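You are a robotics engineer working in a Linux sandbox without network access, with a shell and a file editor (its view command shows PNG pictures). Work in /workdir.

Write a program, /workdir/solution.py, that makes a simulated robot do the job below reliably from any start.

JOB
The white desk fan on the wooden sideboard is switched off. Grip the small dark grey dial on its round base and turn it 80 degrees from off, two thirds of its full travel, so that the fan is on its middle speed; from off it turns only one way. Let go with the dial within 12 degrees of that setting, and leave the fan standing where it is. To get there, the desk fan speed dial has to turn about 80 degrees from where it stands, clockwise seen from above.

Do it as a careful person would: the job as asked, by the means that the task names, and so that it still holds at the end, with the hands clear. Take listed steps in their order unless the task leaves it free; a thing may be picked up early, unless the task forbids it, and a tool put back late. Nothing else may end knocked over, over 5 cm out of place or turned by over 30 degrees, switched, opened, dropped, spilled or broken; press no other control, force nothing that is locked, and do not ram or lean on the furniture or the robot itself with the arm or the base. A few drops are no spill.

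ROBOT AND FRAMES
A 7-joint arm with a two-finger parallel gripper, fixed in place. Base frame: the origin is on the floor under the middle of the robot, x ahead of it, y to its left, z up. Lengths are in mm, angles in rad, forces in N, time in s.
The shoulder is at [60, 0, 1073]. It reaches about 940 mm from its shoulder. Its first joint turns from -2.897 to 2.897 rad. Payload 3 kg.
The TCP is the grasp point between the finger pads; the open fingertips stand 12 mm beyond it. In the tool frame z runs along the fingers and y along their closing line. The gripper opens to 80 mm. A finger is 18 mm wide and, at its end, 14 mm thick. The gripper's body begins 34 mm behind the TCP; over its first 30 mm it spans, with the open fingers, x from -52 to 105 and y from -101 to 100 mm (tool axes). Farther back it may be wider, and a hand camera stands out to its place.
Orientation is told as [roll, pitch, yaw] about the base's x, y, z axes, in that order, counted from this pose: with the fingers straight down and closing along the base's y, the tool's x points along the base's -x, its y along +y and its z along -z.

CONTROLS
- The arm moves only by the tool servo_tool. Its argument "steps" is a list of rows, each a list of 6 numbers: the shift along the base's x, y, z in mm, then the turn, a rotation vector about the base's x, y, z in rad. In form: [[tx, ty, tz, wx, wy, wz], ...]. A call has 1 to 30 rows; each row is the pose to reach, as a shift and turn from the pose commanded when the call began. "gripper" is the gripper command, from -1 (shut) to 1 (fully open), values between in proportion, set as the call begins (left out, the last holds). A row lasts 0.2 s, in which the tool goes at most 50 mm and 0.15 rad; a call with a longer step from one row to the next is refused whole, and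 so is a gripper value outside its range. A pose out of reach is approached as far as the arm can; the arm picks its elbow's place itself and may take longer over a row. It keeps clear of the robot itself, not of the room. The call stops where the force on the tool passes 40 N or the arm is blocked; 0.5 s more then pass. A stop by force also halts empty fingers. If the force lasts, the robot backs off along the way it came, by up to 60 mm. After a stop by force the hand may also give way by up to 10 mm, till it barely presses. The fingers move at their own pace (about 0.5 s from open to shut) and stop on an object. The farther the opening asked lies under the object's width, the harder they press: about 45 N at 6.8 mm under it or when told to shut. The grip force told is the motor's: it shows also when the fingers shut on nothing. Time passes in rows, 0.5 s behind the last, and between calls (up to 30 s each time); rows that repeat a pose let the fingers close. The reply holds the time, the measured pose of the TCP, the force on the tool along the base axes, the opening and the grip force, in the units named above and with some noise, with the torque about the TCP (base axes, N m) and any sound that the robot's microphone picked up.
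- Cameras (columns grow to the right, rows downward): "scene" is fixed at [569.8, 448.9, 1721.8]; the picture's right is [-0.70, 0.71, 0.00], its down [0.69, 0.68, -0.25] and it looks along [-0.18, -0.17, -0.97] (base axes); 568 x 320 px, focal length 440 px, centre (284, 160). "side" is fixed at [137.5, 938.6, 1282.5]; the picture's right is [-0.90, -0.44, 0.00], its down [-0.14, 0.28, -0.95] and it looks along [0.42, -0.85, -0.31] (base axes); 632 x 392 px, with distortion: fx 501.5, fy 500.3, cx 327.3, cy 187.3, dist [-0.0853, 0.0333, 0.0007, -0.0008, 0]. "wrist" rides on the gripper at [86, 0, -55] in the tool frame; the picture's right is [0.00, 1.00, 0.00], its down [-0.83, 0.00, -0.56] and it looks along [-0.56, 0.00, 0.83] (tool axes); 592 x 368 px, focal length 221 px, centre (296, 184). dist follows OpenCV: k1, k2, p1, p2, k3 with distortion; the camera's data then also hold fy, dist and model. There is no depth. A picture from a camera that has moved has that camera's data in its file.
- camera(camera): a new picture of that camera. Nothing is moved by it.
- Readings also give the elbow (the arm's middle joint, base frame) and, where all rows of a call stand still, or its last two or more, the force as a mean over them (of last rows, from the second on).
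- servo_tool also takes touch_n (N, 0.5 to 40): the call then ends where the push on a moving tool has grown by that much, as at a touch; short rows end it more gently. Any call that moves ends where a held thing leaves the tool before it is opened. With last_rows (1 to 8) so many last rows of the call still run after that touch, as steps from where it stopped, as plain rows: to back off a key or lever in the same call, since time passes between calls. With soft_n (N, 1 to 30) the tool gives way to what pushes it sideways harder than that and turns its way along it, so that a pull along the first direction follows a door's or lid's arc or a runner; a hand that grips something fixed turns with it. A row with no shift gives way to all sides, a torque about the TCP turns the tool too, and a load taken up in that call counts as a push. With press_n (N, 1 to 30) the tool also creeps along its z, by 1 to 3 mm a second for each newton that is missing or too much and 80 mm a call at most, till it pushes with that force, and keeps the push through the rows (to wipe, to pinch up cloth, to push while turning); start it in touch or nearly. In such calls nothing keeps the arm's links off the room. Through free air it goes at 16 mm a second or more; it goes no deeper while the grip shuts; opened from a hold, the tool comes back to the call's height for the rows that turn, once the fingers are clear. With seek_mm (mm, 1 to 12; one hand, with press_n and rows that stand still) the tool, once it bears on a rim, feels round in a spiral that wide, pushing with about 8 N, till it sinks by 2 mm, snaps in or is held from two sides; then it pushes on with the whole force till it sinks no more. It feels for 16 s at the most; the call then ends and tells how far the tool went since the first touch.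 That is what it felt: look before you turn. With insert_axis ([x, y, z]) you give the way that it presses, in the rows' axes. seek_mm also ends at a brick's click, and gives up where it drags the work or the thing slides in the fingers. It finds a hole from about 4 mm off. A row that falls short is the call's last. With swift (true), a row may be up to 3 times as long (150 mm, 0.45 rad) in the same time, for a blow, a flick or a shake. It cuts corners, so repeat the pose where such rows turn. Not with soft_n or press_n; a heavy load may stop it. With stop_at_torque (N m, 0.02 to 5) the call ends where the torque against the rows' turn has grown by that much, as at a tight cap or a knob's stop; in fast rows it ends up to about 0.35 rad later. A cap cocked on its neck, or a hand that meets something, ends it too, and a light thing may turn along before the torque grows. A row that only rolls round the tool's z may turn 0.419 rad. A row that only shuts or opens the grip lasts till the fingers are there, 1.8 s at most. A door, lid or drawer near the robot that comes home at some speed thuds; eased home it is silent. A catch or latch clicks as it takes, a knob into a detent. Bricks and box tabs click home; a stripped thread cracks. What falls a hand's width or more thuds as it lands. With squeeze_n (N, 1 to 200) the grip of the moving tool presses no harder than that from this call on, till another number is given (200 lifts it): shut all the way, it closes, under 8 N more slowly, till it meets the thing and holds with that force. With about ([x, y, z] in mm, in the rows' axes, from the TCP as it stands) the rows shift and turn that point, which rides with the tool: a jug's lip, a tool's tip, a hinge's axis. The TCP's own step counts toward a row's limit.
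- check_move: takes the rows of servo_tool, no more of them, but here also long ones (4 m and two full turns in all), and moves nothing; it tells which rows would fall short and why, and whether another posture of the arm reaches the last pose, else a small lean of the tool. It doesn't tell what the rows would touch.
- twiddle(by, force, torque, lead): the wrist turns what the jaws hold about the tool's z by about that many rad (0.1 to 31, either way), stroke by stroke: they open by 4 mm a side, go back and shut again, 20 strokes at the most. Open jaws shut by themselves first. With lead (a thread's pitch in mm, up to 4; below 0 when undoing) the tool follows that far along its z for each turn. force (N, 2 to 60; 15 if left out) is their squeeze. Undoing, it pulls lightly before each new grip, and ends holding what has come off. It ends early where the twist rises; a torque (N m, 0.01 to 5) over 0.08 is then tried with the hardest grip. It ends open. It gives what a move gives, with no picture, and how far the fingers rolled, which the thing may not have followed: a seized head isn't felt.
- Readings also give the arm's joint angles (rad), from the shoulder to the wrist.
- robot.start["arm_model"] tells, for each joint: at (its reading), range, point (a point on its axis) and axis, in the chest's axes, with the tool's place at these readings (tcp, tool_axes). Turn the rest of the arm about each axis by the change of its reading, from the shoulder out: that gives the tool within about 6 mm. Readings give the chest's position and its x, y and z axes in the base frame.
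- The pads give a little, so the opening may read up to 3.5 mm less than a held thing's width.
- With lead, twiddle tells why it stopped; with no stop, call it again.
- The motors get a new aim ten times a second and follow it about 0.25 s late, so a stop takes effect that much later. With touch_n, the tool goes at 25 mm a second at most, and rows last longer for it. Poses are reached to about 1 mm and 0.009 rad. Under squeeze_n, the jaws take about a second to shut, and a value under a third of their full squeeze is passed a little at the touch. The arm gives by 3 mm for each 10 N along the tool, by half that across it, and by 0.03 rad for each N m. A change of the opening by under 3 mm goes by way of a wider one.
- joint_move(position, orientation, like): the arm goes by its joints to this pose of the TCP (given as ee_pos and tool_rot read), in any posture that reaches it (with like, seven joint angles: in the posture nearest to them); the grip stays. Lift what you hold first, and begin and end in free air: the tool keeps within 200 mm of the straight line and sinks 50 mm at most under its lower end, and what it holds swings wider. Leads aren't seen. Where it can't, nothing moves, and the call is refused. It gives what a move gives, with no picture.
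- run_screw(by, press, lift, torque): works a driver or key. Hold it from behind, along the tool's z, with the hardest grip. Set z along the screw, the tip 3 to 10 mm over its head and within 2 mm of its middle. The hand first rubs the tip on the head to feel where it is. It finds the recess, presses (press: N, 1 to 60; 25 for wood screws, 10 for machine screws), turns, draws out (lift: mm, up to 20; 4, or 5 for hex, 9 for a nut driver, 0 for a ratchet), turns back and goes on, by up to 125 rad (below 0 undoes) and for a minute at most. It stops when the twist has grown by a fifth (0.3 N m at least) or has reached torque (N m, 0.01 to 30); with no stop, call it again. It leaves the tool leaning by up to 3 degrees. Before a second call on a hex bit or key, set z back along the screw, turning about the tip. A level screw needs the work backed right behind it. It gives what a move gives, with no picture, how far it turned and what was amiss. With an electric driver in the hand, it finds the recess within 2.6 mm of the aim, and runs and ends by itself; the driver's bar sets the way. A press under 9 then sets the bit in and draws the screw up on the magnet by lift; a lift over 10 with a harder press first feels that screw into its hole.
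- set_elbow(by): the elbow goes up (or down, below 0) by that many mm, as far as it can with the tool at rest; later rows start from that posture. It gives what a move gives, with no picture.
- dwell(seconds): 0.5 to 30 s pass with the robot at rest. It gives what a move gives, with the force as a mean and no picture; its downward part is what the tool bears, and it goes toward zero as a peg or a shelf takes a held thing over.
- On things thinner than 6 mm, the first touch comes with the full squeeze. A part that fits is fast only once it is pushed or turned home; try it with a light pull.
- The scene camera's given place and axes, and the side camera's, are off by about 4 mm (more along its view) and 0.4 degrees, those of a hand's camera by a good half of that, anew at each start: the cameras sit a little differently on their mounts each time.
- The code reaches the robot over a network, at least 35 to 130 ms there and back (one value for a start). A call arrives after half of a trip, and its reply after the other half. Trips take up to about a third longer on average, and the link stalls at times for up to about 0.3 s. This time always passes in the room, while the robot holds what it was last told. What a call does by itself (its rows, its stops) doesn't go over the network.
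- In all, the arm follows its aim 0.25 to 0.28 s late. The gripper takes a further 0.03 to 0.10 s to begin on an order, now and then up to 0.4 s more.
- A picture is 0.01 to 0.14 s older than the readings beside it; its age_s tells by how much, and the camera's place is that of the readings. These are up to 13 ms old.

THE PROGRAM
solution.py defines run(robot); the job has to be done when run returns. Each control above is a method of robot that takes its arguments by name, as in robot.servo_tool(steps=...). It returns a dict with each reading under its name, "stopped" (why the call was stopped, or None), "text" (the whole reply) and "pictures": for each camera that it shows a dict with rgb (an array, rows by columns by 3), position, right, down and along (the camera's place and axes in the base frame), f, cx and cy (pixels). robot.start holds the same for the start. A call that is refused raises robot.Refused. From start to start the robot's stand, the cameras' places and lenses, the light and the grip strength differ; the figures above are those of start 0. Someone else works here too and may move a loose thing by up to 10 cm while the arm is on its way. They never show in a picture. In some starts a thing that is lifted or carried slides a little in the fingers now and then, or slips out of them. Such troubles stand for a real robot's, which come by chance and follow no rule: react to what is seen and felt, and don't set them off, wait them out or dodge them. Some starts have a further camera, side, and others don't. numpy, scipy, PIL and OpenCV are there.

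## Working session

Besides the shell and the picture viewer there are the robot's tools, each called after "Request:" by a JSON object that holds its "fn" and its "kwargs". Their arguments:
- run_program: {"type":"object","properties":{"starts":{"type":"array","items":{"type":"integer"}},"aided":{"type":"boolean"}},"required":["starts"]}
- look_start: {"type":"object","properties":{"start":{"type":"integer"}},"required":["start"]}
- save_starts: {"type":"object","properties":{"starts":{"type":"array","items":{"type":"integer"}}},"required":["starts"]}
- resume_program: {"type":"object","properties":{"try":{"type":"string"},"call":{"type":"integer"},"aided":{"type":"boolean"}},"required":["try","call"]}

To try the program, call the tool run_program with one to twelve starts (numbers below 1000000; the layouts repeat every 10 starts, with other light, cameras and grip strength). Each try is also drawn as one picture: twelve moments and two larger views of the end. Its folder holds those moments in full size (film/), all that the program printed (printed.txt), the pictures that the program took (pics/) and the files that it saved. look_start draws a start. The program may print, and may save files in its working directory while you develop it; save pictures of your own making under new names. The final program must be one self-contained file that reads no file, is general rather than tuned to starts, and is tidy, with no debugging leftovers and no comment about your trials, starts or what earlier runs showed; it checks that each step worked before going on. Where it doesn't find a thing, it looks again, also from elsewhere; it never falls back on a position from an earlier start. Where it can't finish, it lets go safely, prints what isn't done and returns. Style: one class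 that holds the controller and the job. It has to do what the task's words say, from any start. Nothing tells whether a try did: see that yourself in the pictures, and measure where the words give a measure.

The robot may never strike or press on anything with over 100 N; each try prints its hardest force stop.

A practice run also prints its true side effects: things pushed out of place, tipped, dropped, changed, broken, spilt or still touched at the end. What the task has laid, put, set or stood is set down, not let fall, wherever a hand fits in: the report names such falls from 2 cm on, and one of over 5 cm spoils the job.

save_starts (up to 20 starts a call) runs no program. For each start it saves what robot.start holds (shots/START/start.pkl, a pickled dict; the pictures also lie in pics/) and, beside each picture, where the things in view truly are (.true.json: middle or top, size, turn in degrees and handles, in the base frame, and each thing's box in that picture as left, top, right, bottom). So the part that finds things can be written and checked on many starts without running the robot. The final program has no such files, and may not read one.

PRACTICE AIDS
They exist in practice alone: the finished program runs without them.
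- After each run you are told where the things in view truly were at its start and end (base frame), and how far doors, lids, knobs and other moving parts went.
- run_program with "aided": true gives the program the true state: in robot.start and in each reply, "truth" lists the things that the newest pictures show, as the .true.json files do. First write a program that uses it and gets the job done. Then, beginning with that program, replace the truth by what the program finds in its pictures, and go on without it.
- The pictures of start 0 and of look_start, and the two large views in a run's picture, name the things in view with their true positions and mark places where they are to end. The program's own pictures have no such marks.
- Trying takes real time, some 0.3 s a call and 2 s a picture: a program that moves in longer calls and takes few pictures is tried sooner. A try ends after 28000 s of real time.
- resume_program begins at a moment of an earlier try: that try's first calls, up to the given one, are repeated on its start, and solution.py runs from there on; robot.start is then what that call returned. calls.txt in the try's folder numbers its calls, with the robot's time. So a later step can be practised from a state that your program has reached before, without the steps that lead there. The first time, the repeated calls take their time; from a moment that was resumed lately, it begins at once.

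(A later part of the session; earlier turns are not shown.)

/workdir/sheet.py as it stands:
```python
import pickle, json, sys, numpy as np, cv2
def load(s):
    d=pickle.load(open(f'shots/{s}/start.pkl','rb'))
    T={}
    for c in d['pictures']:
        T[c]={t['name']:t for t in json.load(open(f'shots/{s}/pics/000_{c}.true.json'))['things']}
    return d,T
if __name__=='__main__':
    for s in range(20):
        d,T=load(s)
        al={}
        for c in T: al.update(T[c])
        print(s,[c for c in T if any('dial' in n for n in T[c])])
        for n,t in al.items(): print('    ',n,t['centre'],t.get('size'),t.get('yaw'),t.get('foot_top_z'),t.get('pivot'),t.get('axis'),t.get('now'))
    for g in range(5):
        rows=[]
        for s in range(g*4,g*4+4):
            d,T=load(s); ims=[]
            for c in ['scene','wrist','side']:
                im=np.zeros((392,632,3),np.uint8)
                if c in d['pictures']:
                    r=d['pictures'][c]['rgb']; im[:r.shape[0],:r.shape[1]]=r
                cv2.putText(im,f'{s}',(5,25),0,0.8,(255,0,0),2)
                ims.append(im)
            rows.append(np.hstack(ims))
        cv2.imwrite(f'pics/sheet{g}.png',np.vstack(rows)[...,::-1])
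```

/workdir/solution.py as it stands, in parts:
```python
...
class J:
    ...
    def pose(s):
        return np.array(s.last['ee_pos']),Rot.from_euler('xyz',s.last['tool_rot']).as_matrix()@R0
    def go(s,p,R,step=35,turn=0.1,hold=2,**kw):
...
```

View /workdir/pics/m1.png

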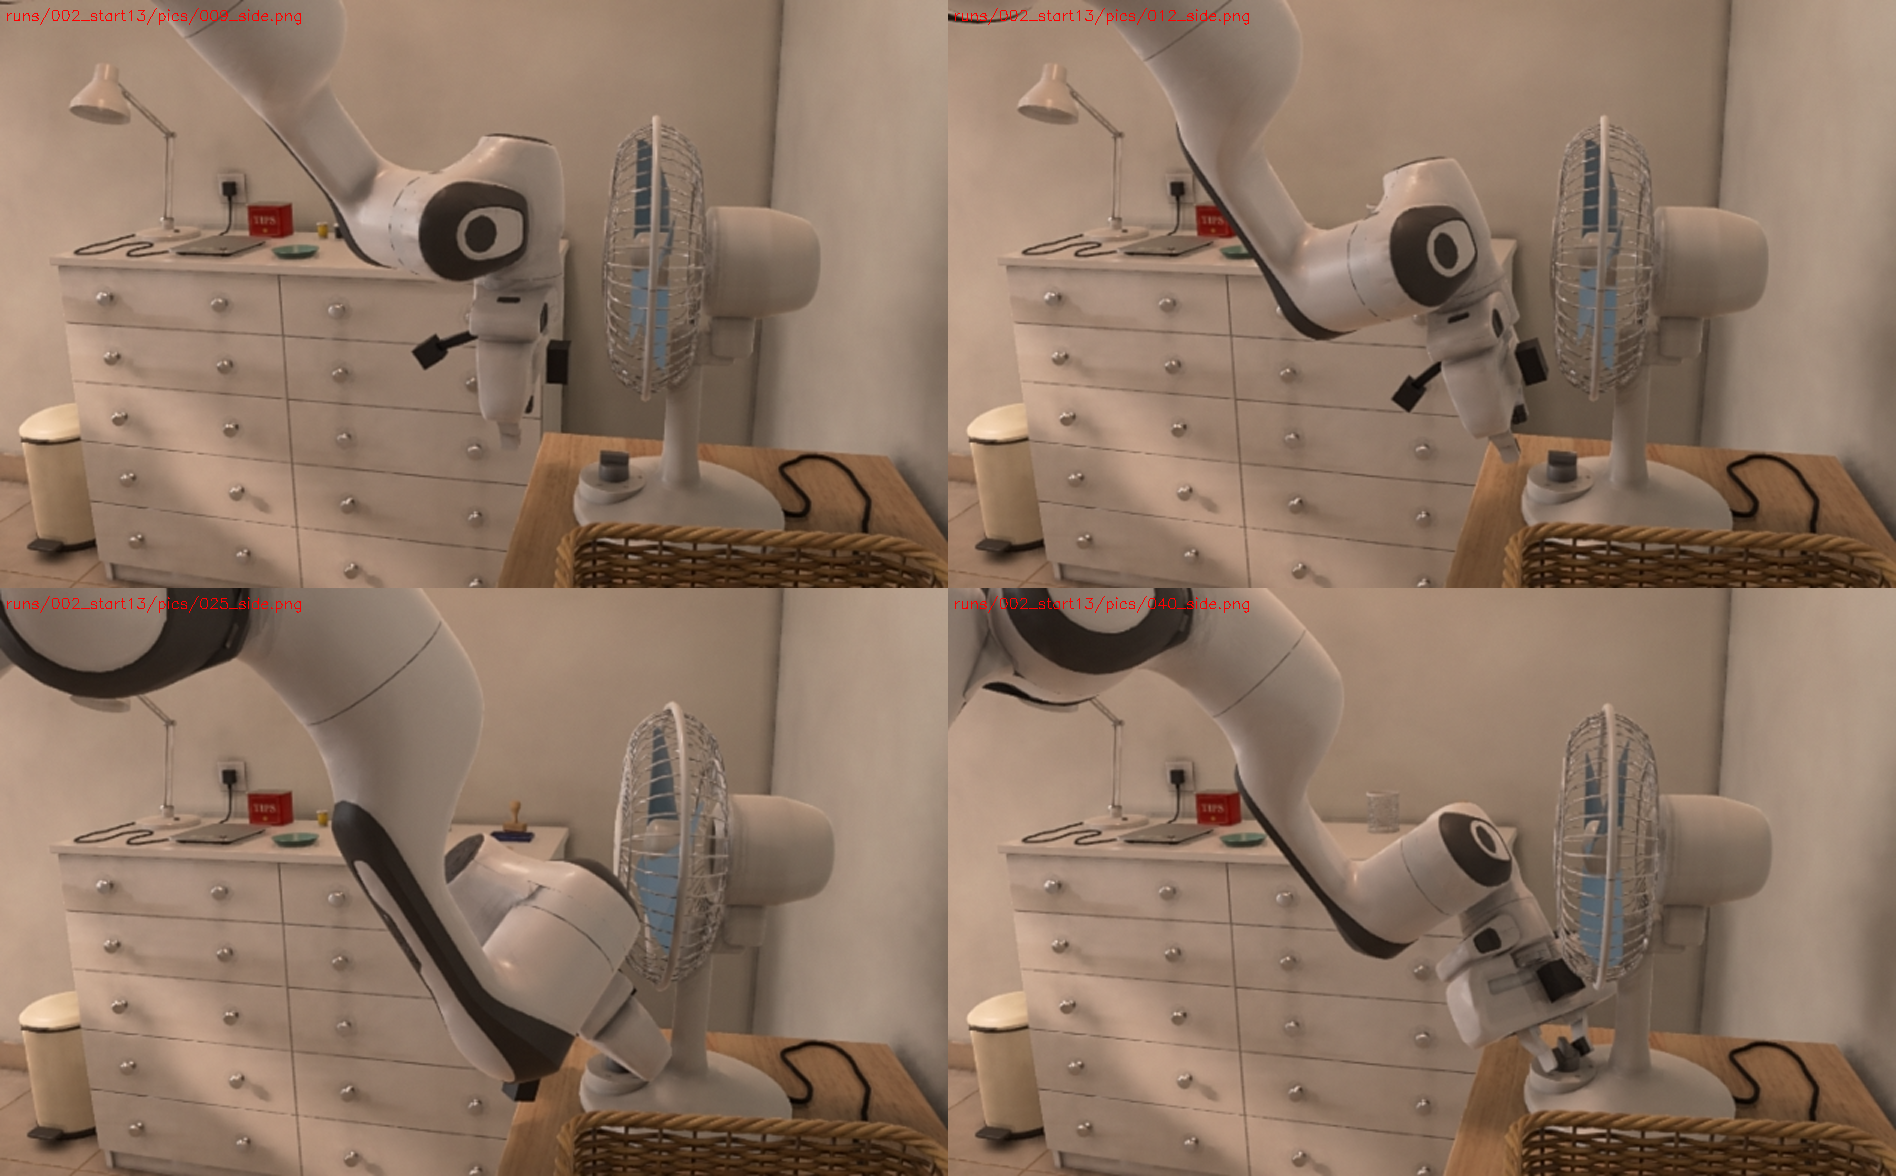

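View /workdir/pics/m2.png

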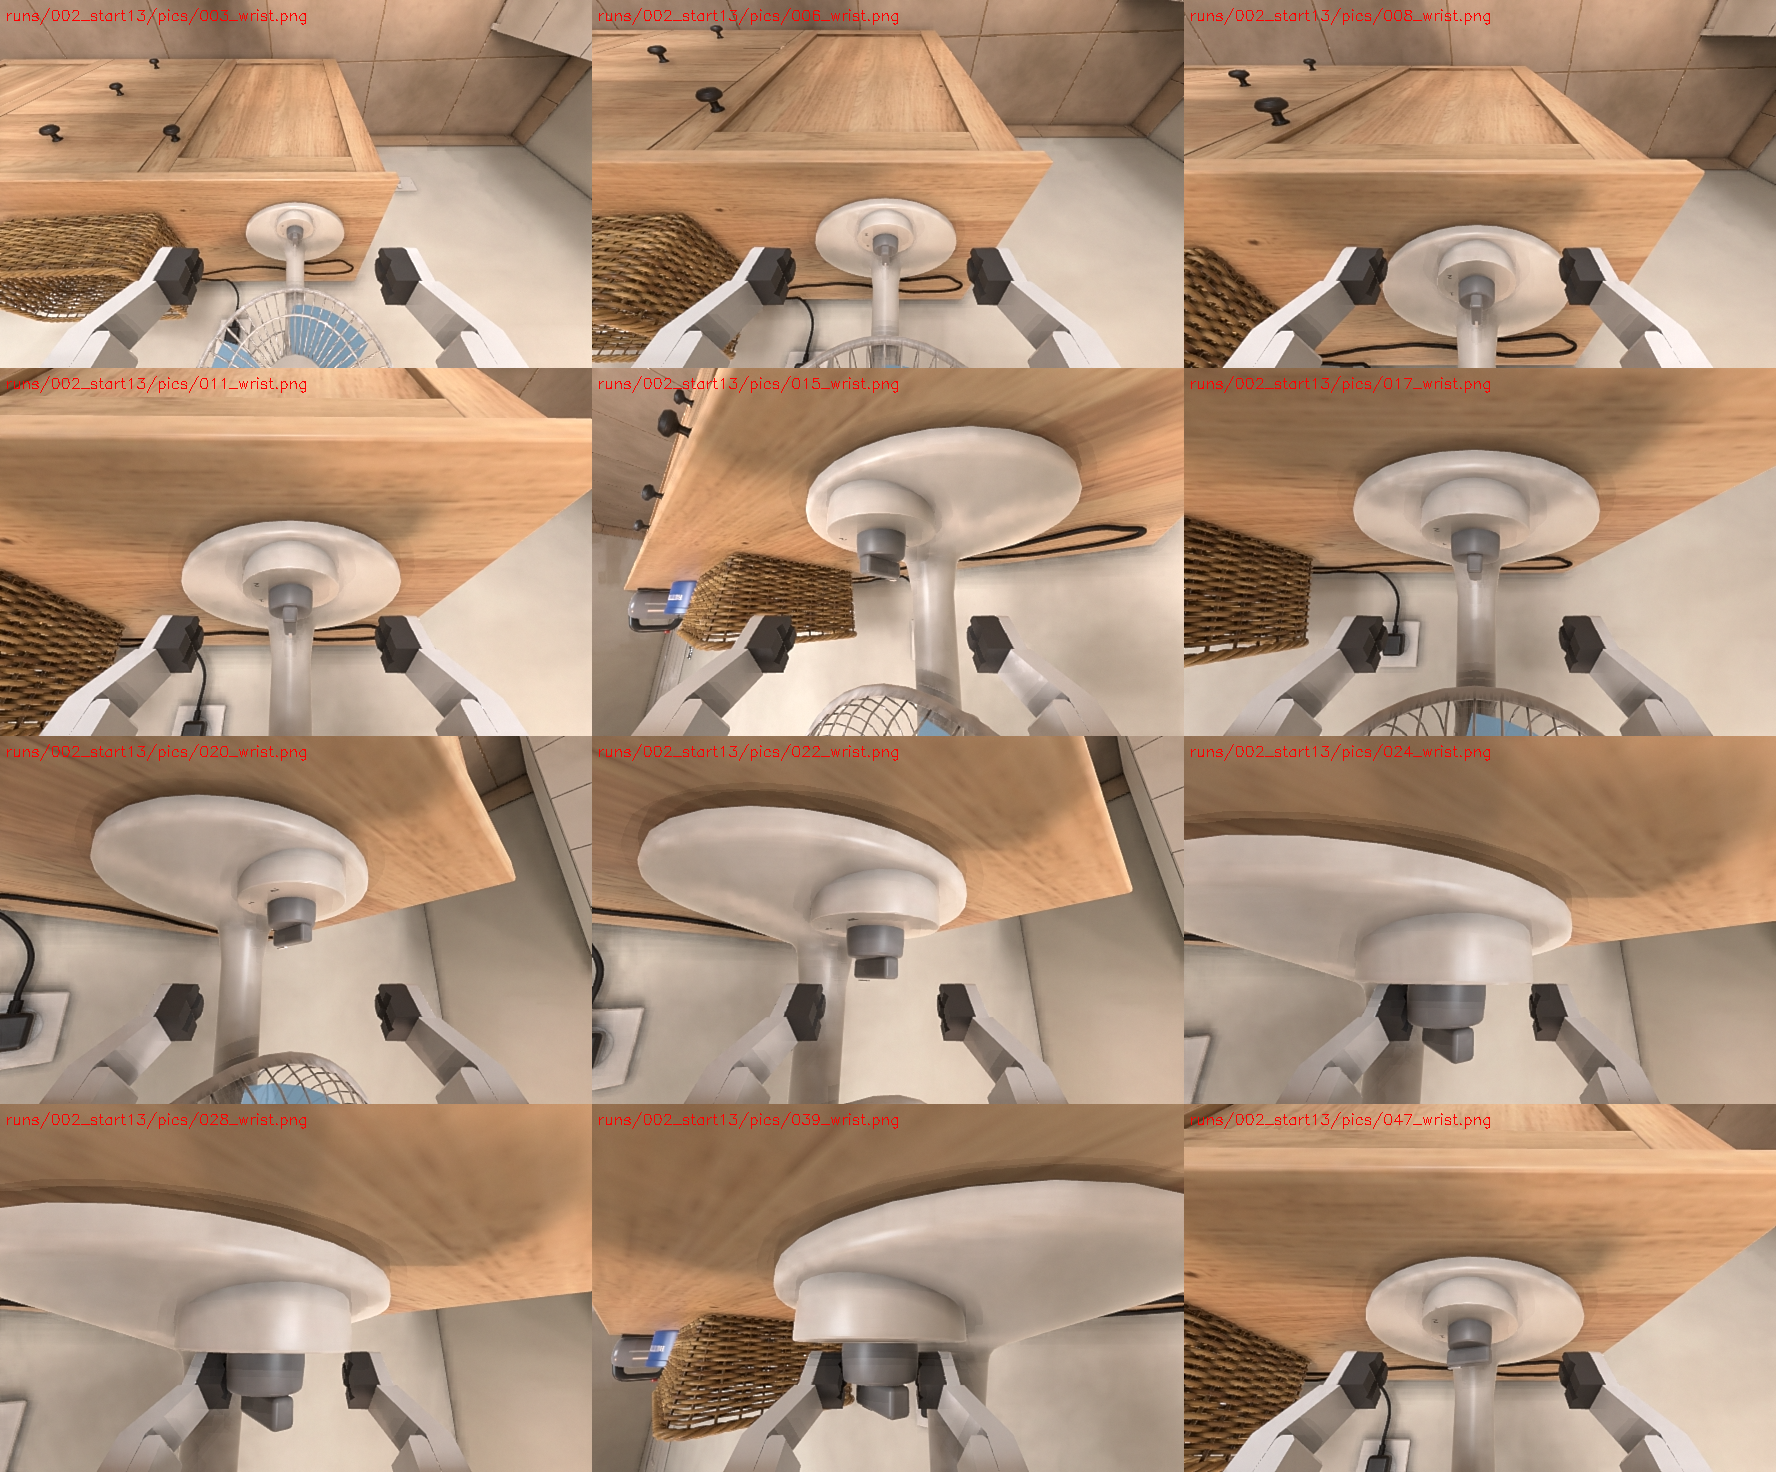

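```bash
cd /workdir; cat > geo.py <<'E'
import numpy as np, cv2, pickle, json
def proj(c,P):
    P=np.asarray(P,float)-c['position']
    z=P@np.array(c['along']); x=P@np.array(c['right'])/z; y=P@np.array(c['down'])/z
    if c.get('dist') is not None:
        k1,k2,p1,p2,k3=c['dist']; r2=x*x+y*y; g=1+k1*r2+k2*r2**2+k3*r2**3
        x,y=x*g+2*p1*x*y+p2*(r2+2*x*x), y*g+p1*(r2+2*y*y)+2*p2*x*y
    return np.stack([c['f']*x+c['cx'],c.get('fy',c['f'])*y+c['cy']],-1)
def circ(r,z,x=0,n=90):
    a=np.linspace(0,2*np.pi,n); return np.stack([x+r*np.cos(a),r*np.sin(a),z+0*a],-1)
def vcirc(r,x,z=229,n=90):
    a=np.linspace(0,2*np.pi,n); return np.stack([x+0*a,r*np.cos(a),z+r*np.sin(a)],-1)
def overlay(c,curves,box=None,sc=3,col=(255,0,0)):
    im=c['rgb']
    if box is None: box=(0,0,im.shape[1],im.shape[0])
    l,t,r,b=box; im=cv2.copyMakeBorder(im,200,200,200,200,0)[t+200:b+200,l+200:r+200]
    im=cv2.resize(im,None,fx=sc,fy=sc,interpolation=cv2.INTER_CUBIC)
    for P in curves:
        uv=(proj(c,P)-[l,t])*sc-0.5
        cv2.polylines(im,[np.round(uv*16).astype(np.int32)],False,col,1,cv2.LINE_AA,4)
    return im
E
cat > t1.py <<'E'
from geo import *
from sheet import load
ims=[]
for s in (13,19,12):
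    d,T=load(s); c=d['pictures']['side']; D=np.array(T['side']['desk fan speed dial']['pivot'])
    cur=[vcirc(134,38),vcirc(120,15),vcirc(100,3),vcirc(70,-5),vcirc(35,-10),circ(100,-30,60),circ(34,0),circ(15.5,0),circ(17,60,68)]
    u,v=proj(c,D+[40,0,150]).astype(int)
    ims.append(overlay(c,[q+D for q in cur],(u-100,v-190,u+100,v+170),3))
cv2.imwrite('pics/m1.png',np.hstack(ims)[...,::-1])
S=pickle.load(open('runs/002_start13/shots.pkl','rb'))
D=np.array([563,420,856.]);ims=[]
for n,r in S[:8]:
    if n!='wrist': continue
    c=r['pictures'][n]
    cur=[circ(100,-30,60),circ(34,0),circ(15.5,0),circ(15,14),circ(17,60,68)]
    u,v=proj(c,D).astype(int)
    ims.append(overlay(c,[q+D for q in cur],(u-150,v-100,u+150,v+80),3))
cv2.imwrite('pics/m2.png',np.vstack([np.hstack(ims[i:i+2]) for i in (0,2,4)])[...,::-1])
E
python3 t1.py
```

```text
(no output)
```

View /workdir/pics/m1.png

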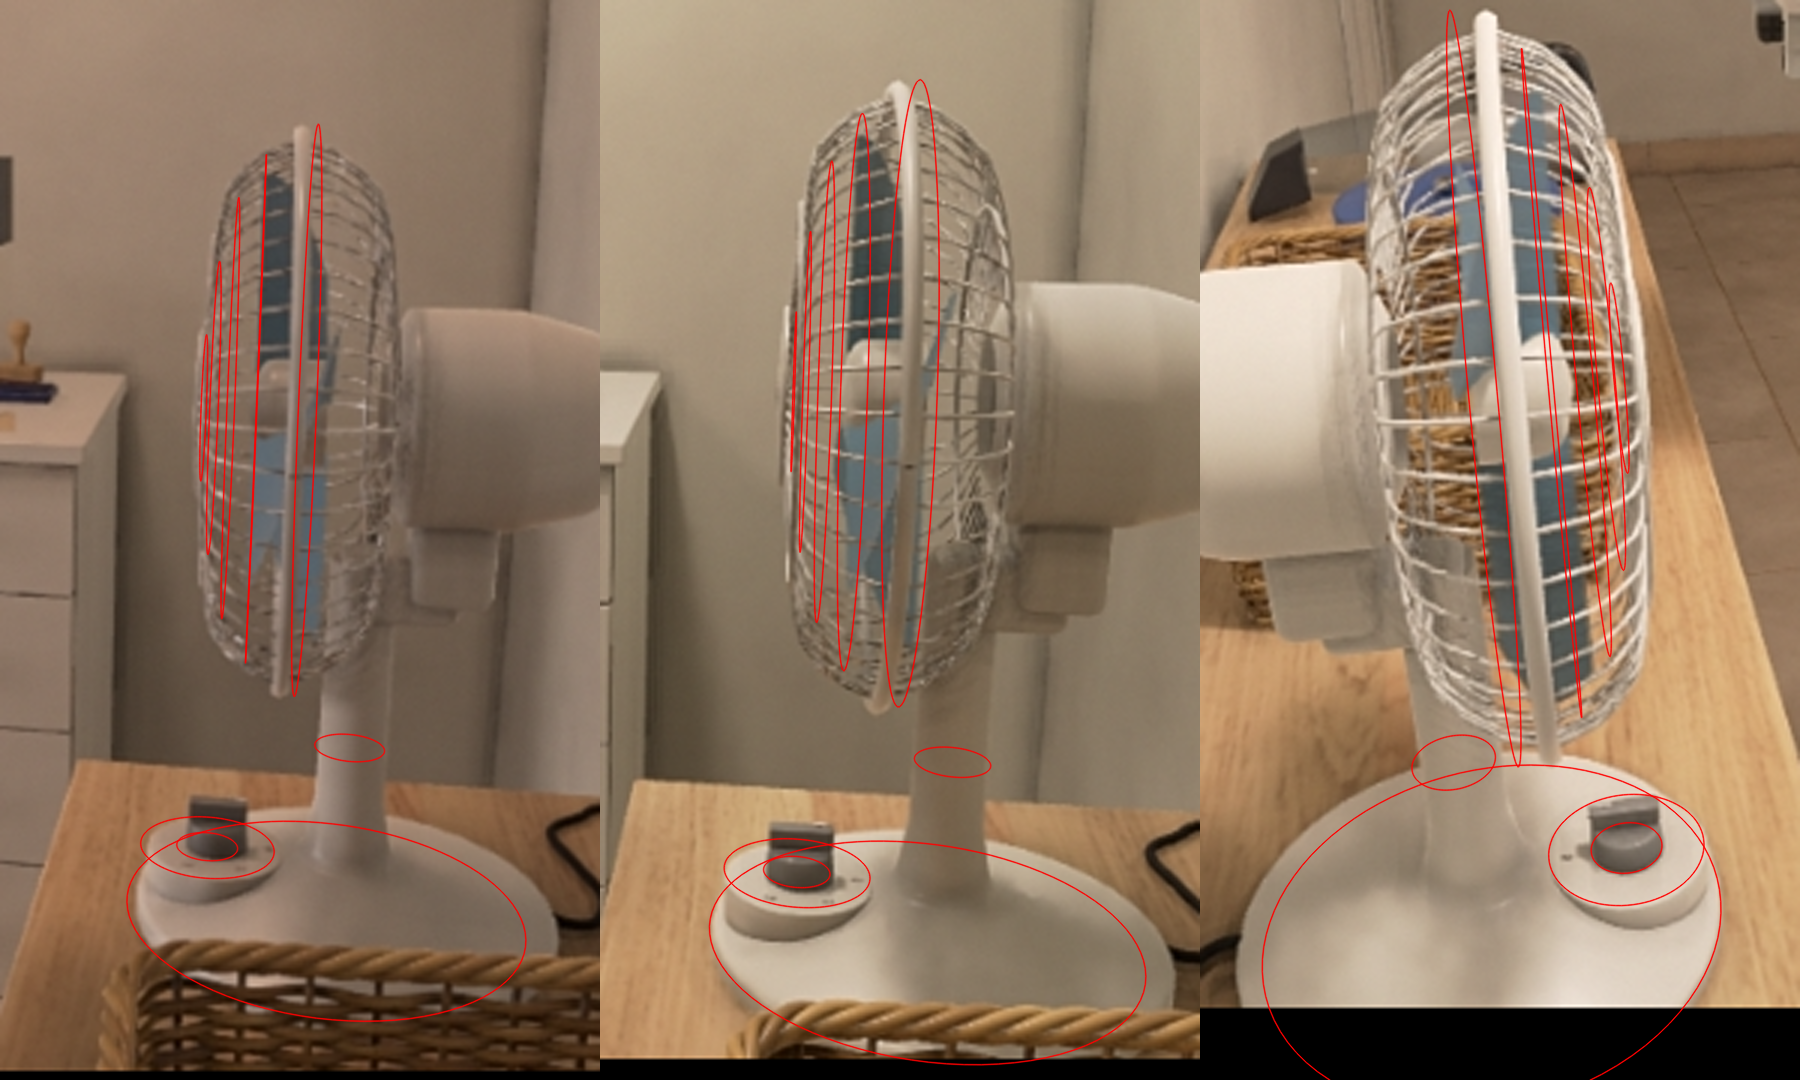

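View /workdir/pics/m2.png

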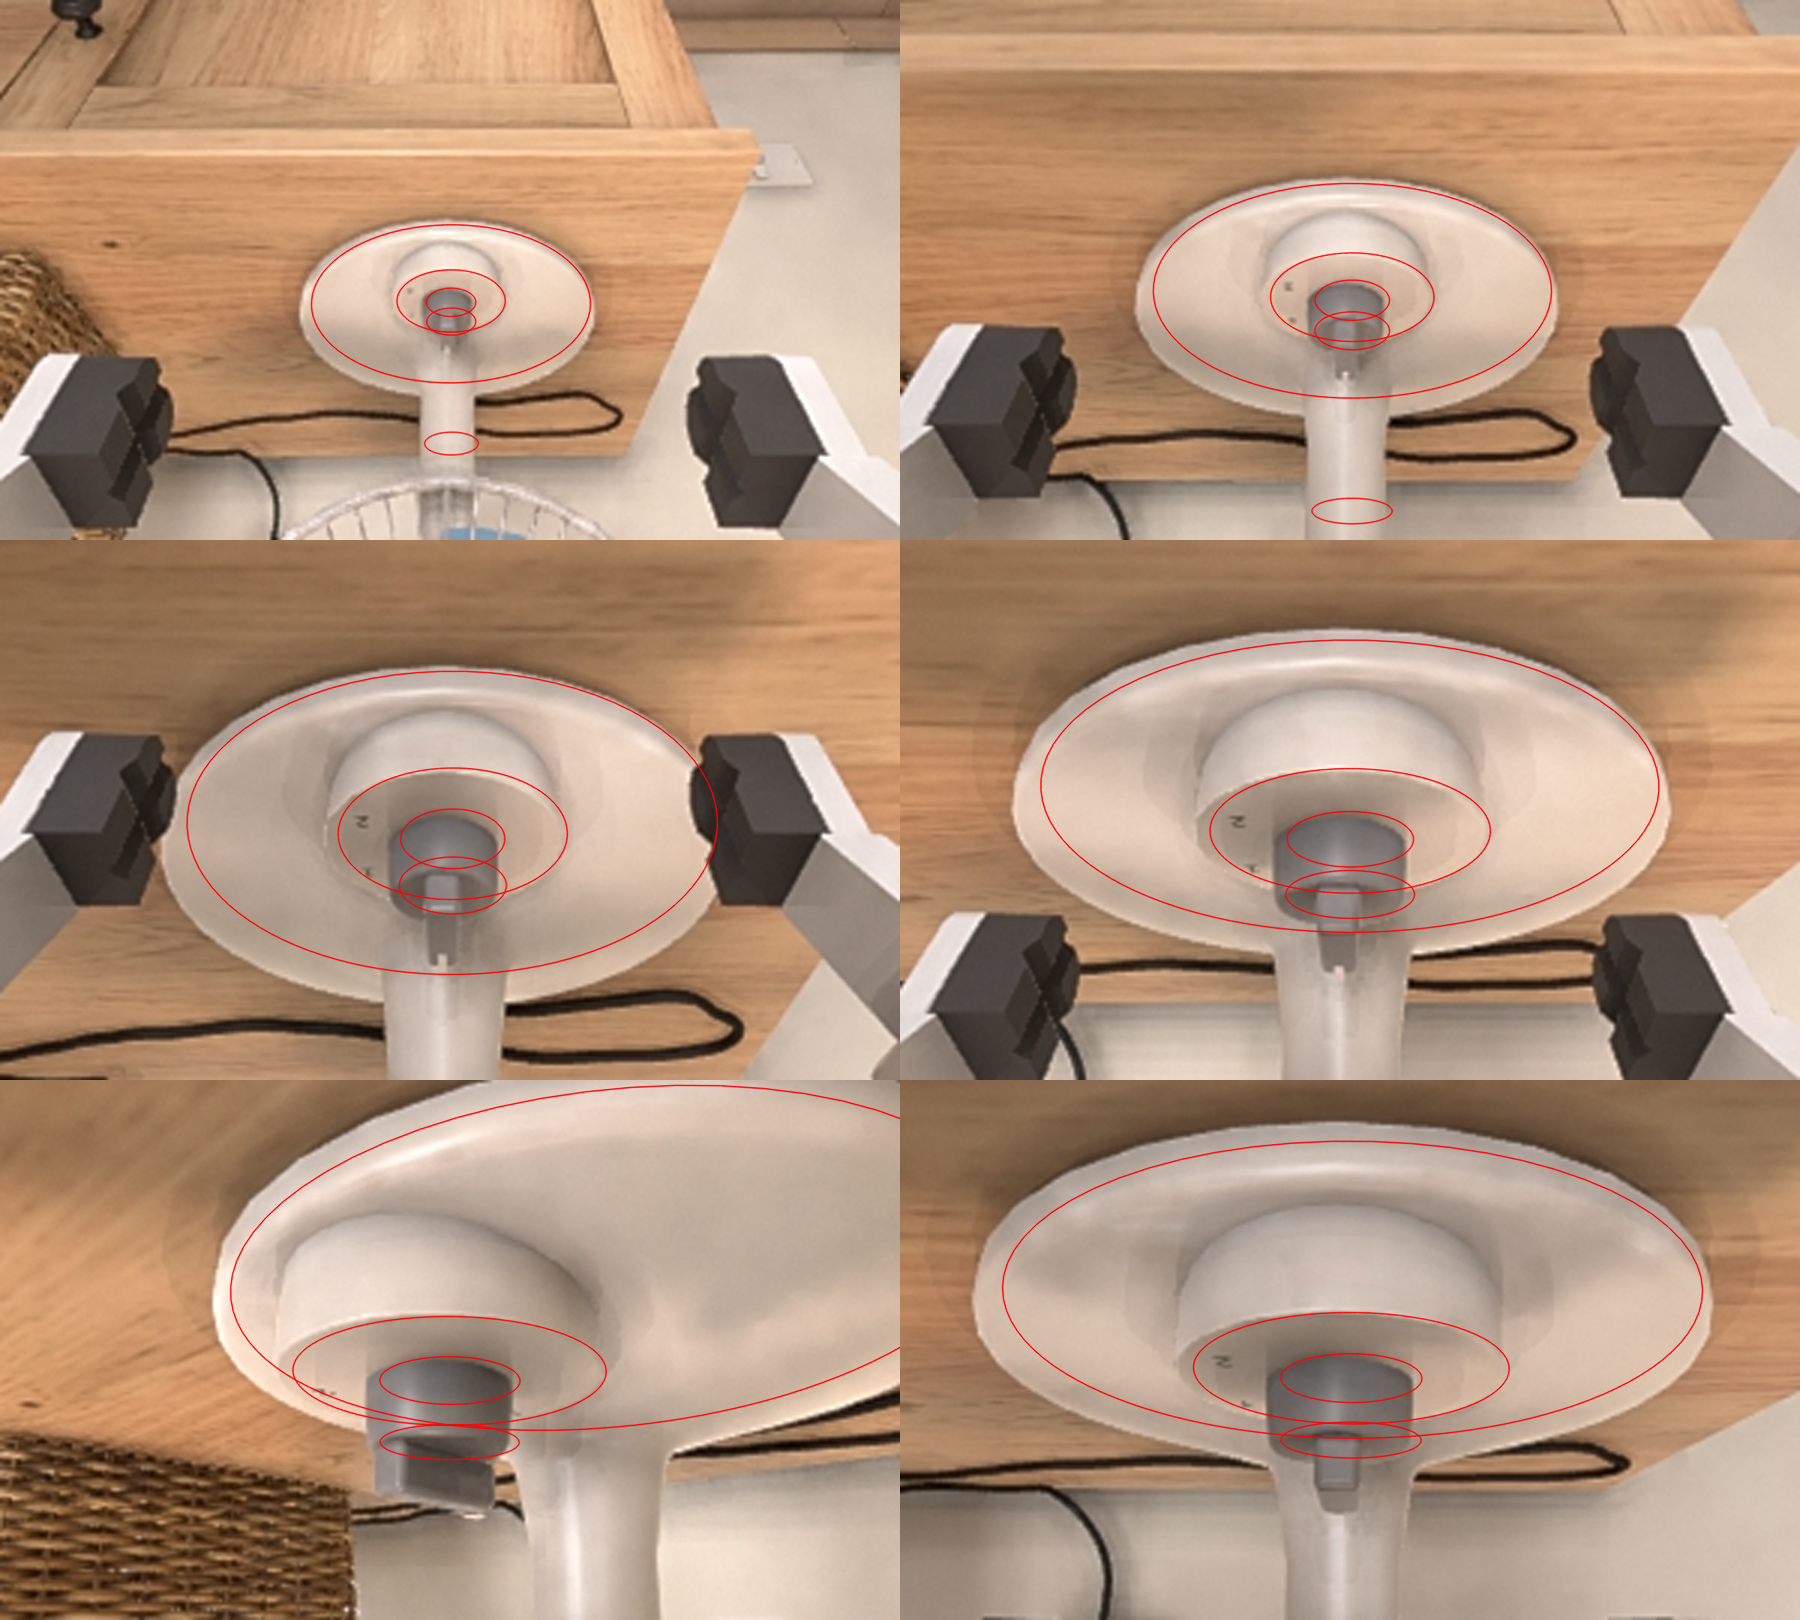

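```bash
cd /workdir; cat > arm.py <<'E'
import numpy as np, pickle
from scipy.spatial.transform import Rotation as Rot
from scipy.optimize import least_squares
M=pickle.load(open('shots/0/start.pkl','rb'))['arm_model']
R0=np.diag([-1.,1,-1])
def ori(tilt,az): return Rot.from_euler('xyz',[0,-np.radians(tilt),np.radians(az)]).as_matrix()@R0
def fk(q):
    R=np.eye(3);t=np.array([0,0,1073.]);P=[];A=[]
    for i in range(7):
        p=np.array(M['point'][i]);a=np.array(M['axis'][i]);P.append(R@p+t);A.append(R@a)
        Ri=Rot.from_rotvec(a/np.linalg.norm(a)*(q[i]-M['at'][i])).as_matrix()
        t=t+R@(p-Ri@p);R=R@Ri
    return R@np.array(M['tcp'])+t,R@np.array(M['tool_axes']).T,P,A
prof=np.array([[0,-17],[40,-16],[70,-13],[100,-7],[115,0],[124,10],[130,22],[134,24],[134,32],[130,34],[120,55],[100,68],[0,75]],float)
pp=np.vstack([np.linspace(prof[i],prof[i+1],8) for i in range(len(prof)-1)])
from matplotlib.path import Path
def cage(P):
    q=np.stack([np.hypot(P[:,1],P[:,2]-229),P[:,0]],-1)
    d=np.linalg.norm(q[:,None]-pp[None],axis=2).min(1)
    return np.where(Path(prof).contains_points(q),-d,d)
def box(lo,hi,n=7):
    g=np.meshgrid(*[np.linspace(a,b,n) for a,b in zip(lo,hi)]);return np.stack([x.ravel() for x in g],-1)
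def cyl(c,a,r,l0,l1):
    u=np.cross(a,[.3,.5,.81]);u/=np.linalg.norm(u);v=np.cross(a,u)
    return np.array([c+a*l+r*(np.cos(t)*u+np.sin(t)*v) for l in np.linspace(l0,l1,8) for t in np.linspace(0,6.28,24)])
def hand(p,R,D):
    o={}
    for n,b in dict(body=box([-25,-102,-105],[25,102,-34],11),block=box([-52,-25,-100],[-30,25,-60])).items():
        P=b@R.T+p-D;o[n]=cage(P).min()
        o['stem']=min(o.get('stem',999),(np.hypot(P[:,0]-70,P[:,1])-18).min())
    o['l7']=cage(cyl(p,R[:,2],48,-289,-105)-D).min()
    return o
def clear(q,D):
    p,R,P,A=fk(q);o=hand(p,R,D)
    o['l6']=cage(cyl(P[5],A[5],52,-60,60)-D).min()
    o['l5+']=cage(cyl(P[5],A[5],50,60,125)-D).min()
    o['l5-']=cage(cyl(P[5],A[5],50,-125,-60)-D).min()
    return {k:round(v) for k,v in o.items()}
if __name__=='__main__':
    D=np.array([563,420,856.])
    for q in ([0.419,0.478,0.145,1.943,-2.164,-0.056,2.011],[0.229,0.606,0.356,1.901,-2.028,0.052,1.77],[0.258,0.564,0.356,1.957,-1.922,0.194,1.833],[0.293,0.541,0.361,1.988,-1.803,0.326,1.89],[0.328,0.532,0.372,2.0,-1.672,0.461,1.937],[0.365,0.534,0.38,1.99,-1.55,0.597,1.99],[0.649,0.543,0.154,1.913,-1.204,0.768,2.072],[1.07,0.625,-0.272,1.792,-0.745,0.881,2.073]):
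        p,R,P,A=fk(q);print(p.round(),Rot.from_matrix(R@R0).as_euler('xyz',True).round(),clear(q,D),(P[5]-D).round(),A[5].round(2))
    for t in (35,40,45,50):
        for az in (20,0,-10,-20,-30,-40,-50,-60): print(t,az,{k:round(v) for k,v in hand(D+[0,0,17],ori(t,az),D).items()})
E
python3 arm.py || (sed -i 's/from matplotlib.path import Path/import cv2/; s/Path(prof).contains_points(q)/np.array([cv2.pointPolygonTest(prof.astype(np.float32),tuple(map(float,x)),False)>0 for x in q])/' arm.py; python3 arm.py)
```

```text
[545. 406. 902.] [  0. -40.  40.] {'body': 16, 'stem': 60, 'block': -2, 'l7': 21, 'l6': -22, 'l5+': 74, 'l5-': -41} [ -47. -142.  228.] [-0.26 -0.77 -0.59]
[563. 421. 872.] [ -0. -40.  40.] {'body': 17, 'stem': 37, 'block': -2, 'l7': 10, 'l6': -26, 'l5+': 89, 'l5-': -43} [ -36. -142.  186.] [-0.45 -0.63 -0.63]
[566. 416. 874.] [ -1. -40.  30.] {'body': 24, 'stem': 41, 'block': 1, 'l7': 14, 'l6': -17, 'l5+': 96, 'l5-': -42} [ -57. -133.  191.] [-0.51 -0.6  -0.62]
[567. 416. 874.] [ -1. -41.  20.] {'body': 30, 'stem': 45, 'block': 4, 'l7': 17, 'l6': -6, 'l5+': 102, 'l5-': -42} [ -76. -119.  194.] [-0.57 -0.54 -0.61]
[566. 417. 873.] [ -1. -40.  10.] {'body': 35, 'stem': 48, 'block': 8, 'l7': 21, 'l6': 6, 'l5+': 110, 'l5-': -40} [ -92. -101.  196.] [-0.64 -0.48 -0.6 ]
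[567. 415. 873.] [ -1. -41.   0.] {'body': 35, 'stem': 48, 'block': 8, 'l7': 21, 'l6': 14, 'l5+': 117, 'l5-': -33} [-104.  -82.  199.] [-0.7  -0.41 -0.59]
[565. 417. 873.] [ -0. -40. -20.] {'body': 29, 'stem': 44, 'block': 4, 'l7': 17, 'l6': 25, 'l5+': 131, 'l5-': -26} [-120.  -38.  203.] [-0.8  -0.22 -0.56]
[566. 417. 873.] [ -0. -41. -40.] {'body': 15, 'stem': 35, 'block': -4, 'l7': 8, 'l6': 30, 'l5+': 137, 'l5-': -23} [-125.    5.  202.] [-0.82  0.06 -0.57]
35 20 {'body': 23, 'stem': 40, 'block': -2, 'l7': 10}
35 0 {'body': 31, 'stem': 44, 'block': 4, 'l7': 14}
35 -10 {'body': 29, 'stem': 43, 'block': 2, 'l7': 13}
35 -20 {'body': 23, 'stem': 40, 'block': -2, 'l7': 10}
35 -30 {'body': 16, 'stem': 35, 'block': -5, 'l7': 6}
35 -40 {'body': 8, 'stem': 32, 'block': -10, 'l7': 1}
35 -50 {'body': 1, 'stem': 27, 'block': -13, 'l7': -5}
35 -60 {'body': -2, 'stem': 16, 'block': -18, 'l7': -10}
40 20 {'body': 31, 'stem': 47, 'block': 6, 'l7': 19}
40 0 {'body': 37, 'stem': 51, 'block': 10, 'l7': 24}
40 -10 {'body': 36, 'stem': 50, 'block': 9, 'l7': 22}
40 -20 {'body': 31, 'stem': 47, 'block': 6, 'l7': 19}
40 -30 {'body': 25, 'stem': 42, 'block': 2, 'l7': 15}
40 -40 {'body': 17, 'stem': 38, 'block': -2, 'l7': 10}
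40 -50 {'body': 9, 'stem': 30, 'block': -7, 'l7': 4}
40 -60 {'body': 2, 'stem': 20, 'block': -12, 'l7': -3}
45 20 {'body': 39, 'stem': 53, 'block': 12, 'l7': 29}
45 0 {'body': 44, 'stem': 58, 'block': 17, 'l7': 34}
45 -10 {'body': 42, 'stem': 57, 'block': 15, 'l7': 32}
45 -20 {'body': 39, 'stem': 53, 'block': 12, 'l7': 29}
45 -30 {'body': 33, 'stem': 49, 'block': 9, 'l7': 24}
45 -40 {'body': 26, 'stem': 42, 'block': 5, 'l7': 19}
45 -50 {'body': 17, 'stem': 34, 'block': 1, 'l7': 12}
45 -60 {'body': 10, 'stem': 23, 'block': -5, 'l7': 4}
50 20 {'body': 45, 'stem': 58, 'block': 18, 'l7': 39}
50 0 {'body': 49, 'stem': 62, 'block': 22, 'l7': 43}
50 -10 {'body': 48, 'stem': 61, 'block': 21, 'l7': 42}
50 -20 {'body': 45, 'stem': 58, 'block': 18, 'l7': 39}
50 -30 {'body': 40, 'stem': 53, 'block': 15, 'l7': 34}
50 -40 {'body': 33, 'stem': 46, 'block': 12, 'l7': 28}
50 -50 {'body': 25, 'stem': 37, 'block': 8, 'l7': 20}
50 -60 {'body': 18, 'stem': 27, 'block': 3, 'l7': 13}Traceback (most recent call last):
  File "/workdir/arm.py", line 16, in <module>
    from matplotlib.path import Path
ModuleNotFoundError: No module named 'matplotlib'
```

```bash
cd /workdir; cat > t2.py <<'E'
from geo import *
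from arm import *
S=pickle.load(open('runs/002_start13/shots.pkl','rb'))
def edges(lo,hi):
    import itertools
    V=np.array(list(itertools.product(*zip(lo,hi))),float)
    return [V[[i,j]] for i in range(8) for j in range(i) if bin(i^j).count('1')==1]
ims=[]
for n,r in S:
    if n!='side': continue
    c=r['pictures'][n]; p=np.array(r['ee_pos']); R=Rot.from_euler('xyz',r['tool_rot']).as_matrix()@R0
    cur=edges([-52,-22,-92],[-32,22,-52])+edges([-9,-54,-34],[9,54,12])+edges([75,-13,-75],[105,13,-45])
    u,v=proj(c,p).astype(int)
    ims.append(overlay(c,[q@R.T+p for q in cur],(u-100,v-130,u+80,v+50),5))
cv2.imwrite('pics/m1.png',np.vstack([np.hstack(ims[:2]),np.hstack(ims[3:5])])[...,::-1])
E
python3 t2.py
```

```text
Traceback (most recent call last):
  File "/workdir/t2.py", line 11, in <module>
    c=r['pictures'][n]; p=np.array(r['ee_pos']); R=Rot.from_euler('xyz',r['tool_rot']).as_matrix()@R0
                                   ~^^^^^^^^^^
KeyError: 'ee_pos'
```

View /workdir/pics/m1.png

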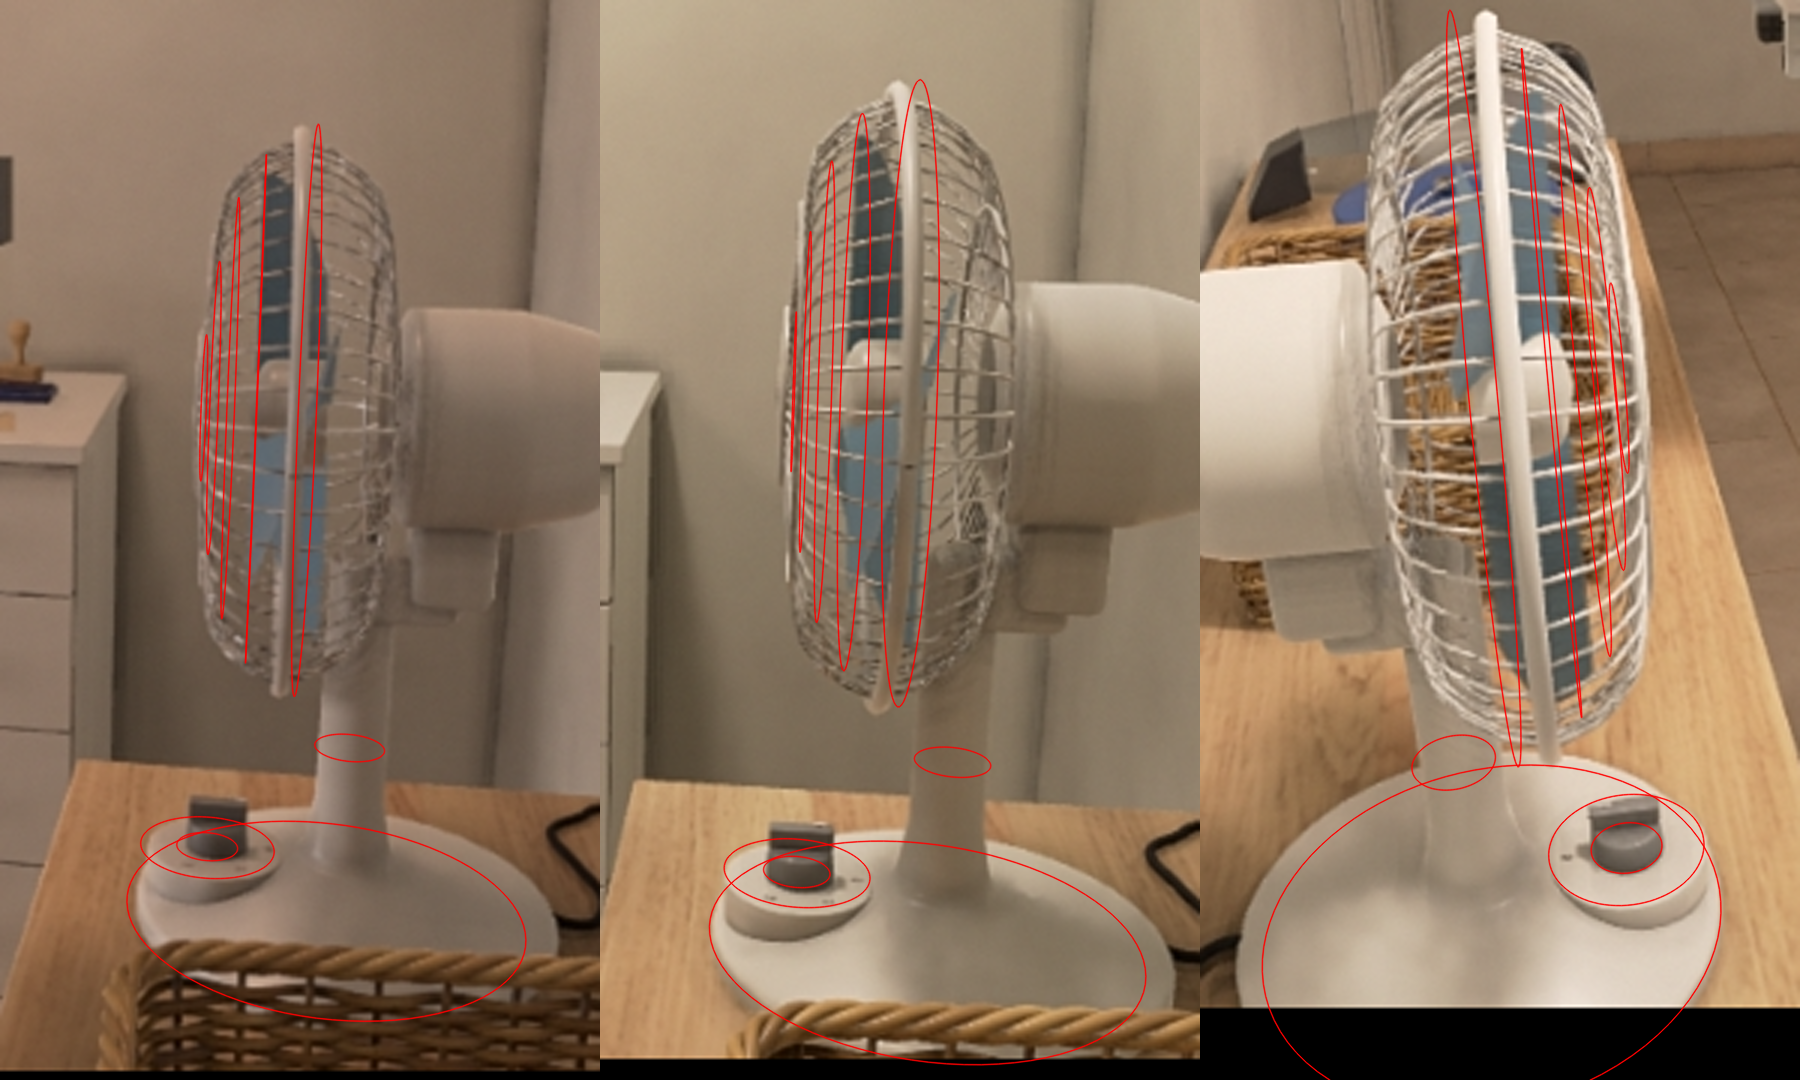

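```bash
cd /workdir; python3 - <<'E'
import pickle
S=pickle.load(open('runs/002_start13/shots.pkl','rb'))
print({k:v for k,v in S[0][1].items() if k not in('pictures','truth')})
E
sed -i "s/^for n,r in S:/PO=iter([([463,419.3,914],ori(0,0)),([511.8,420.2,905.5],ori(20,0)),([564.5,419.5,873],ori(40,40)),([565.7,416.6,873.4],ori(40.6,-40)),([462,420,916],ori(0,0))])\nfor n,r in S:/; s/p=np.array(r\['ee_pos'\]); R=.*/p,R=next(PO); p=np.array(p)/" t2.py; python3 t2.py
```

```text
{'stopped': None, 'text': 'taken', 'taken': ''}
```

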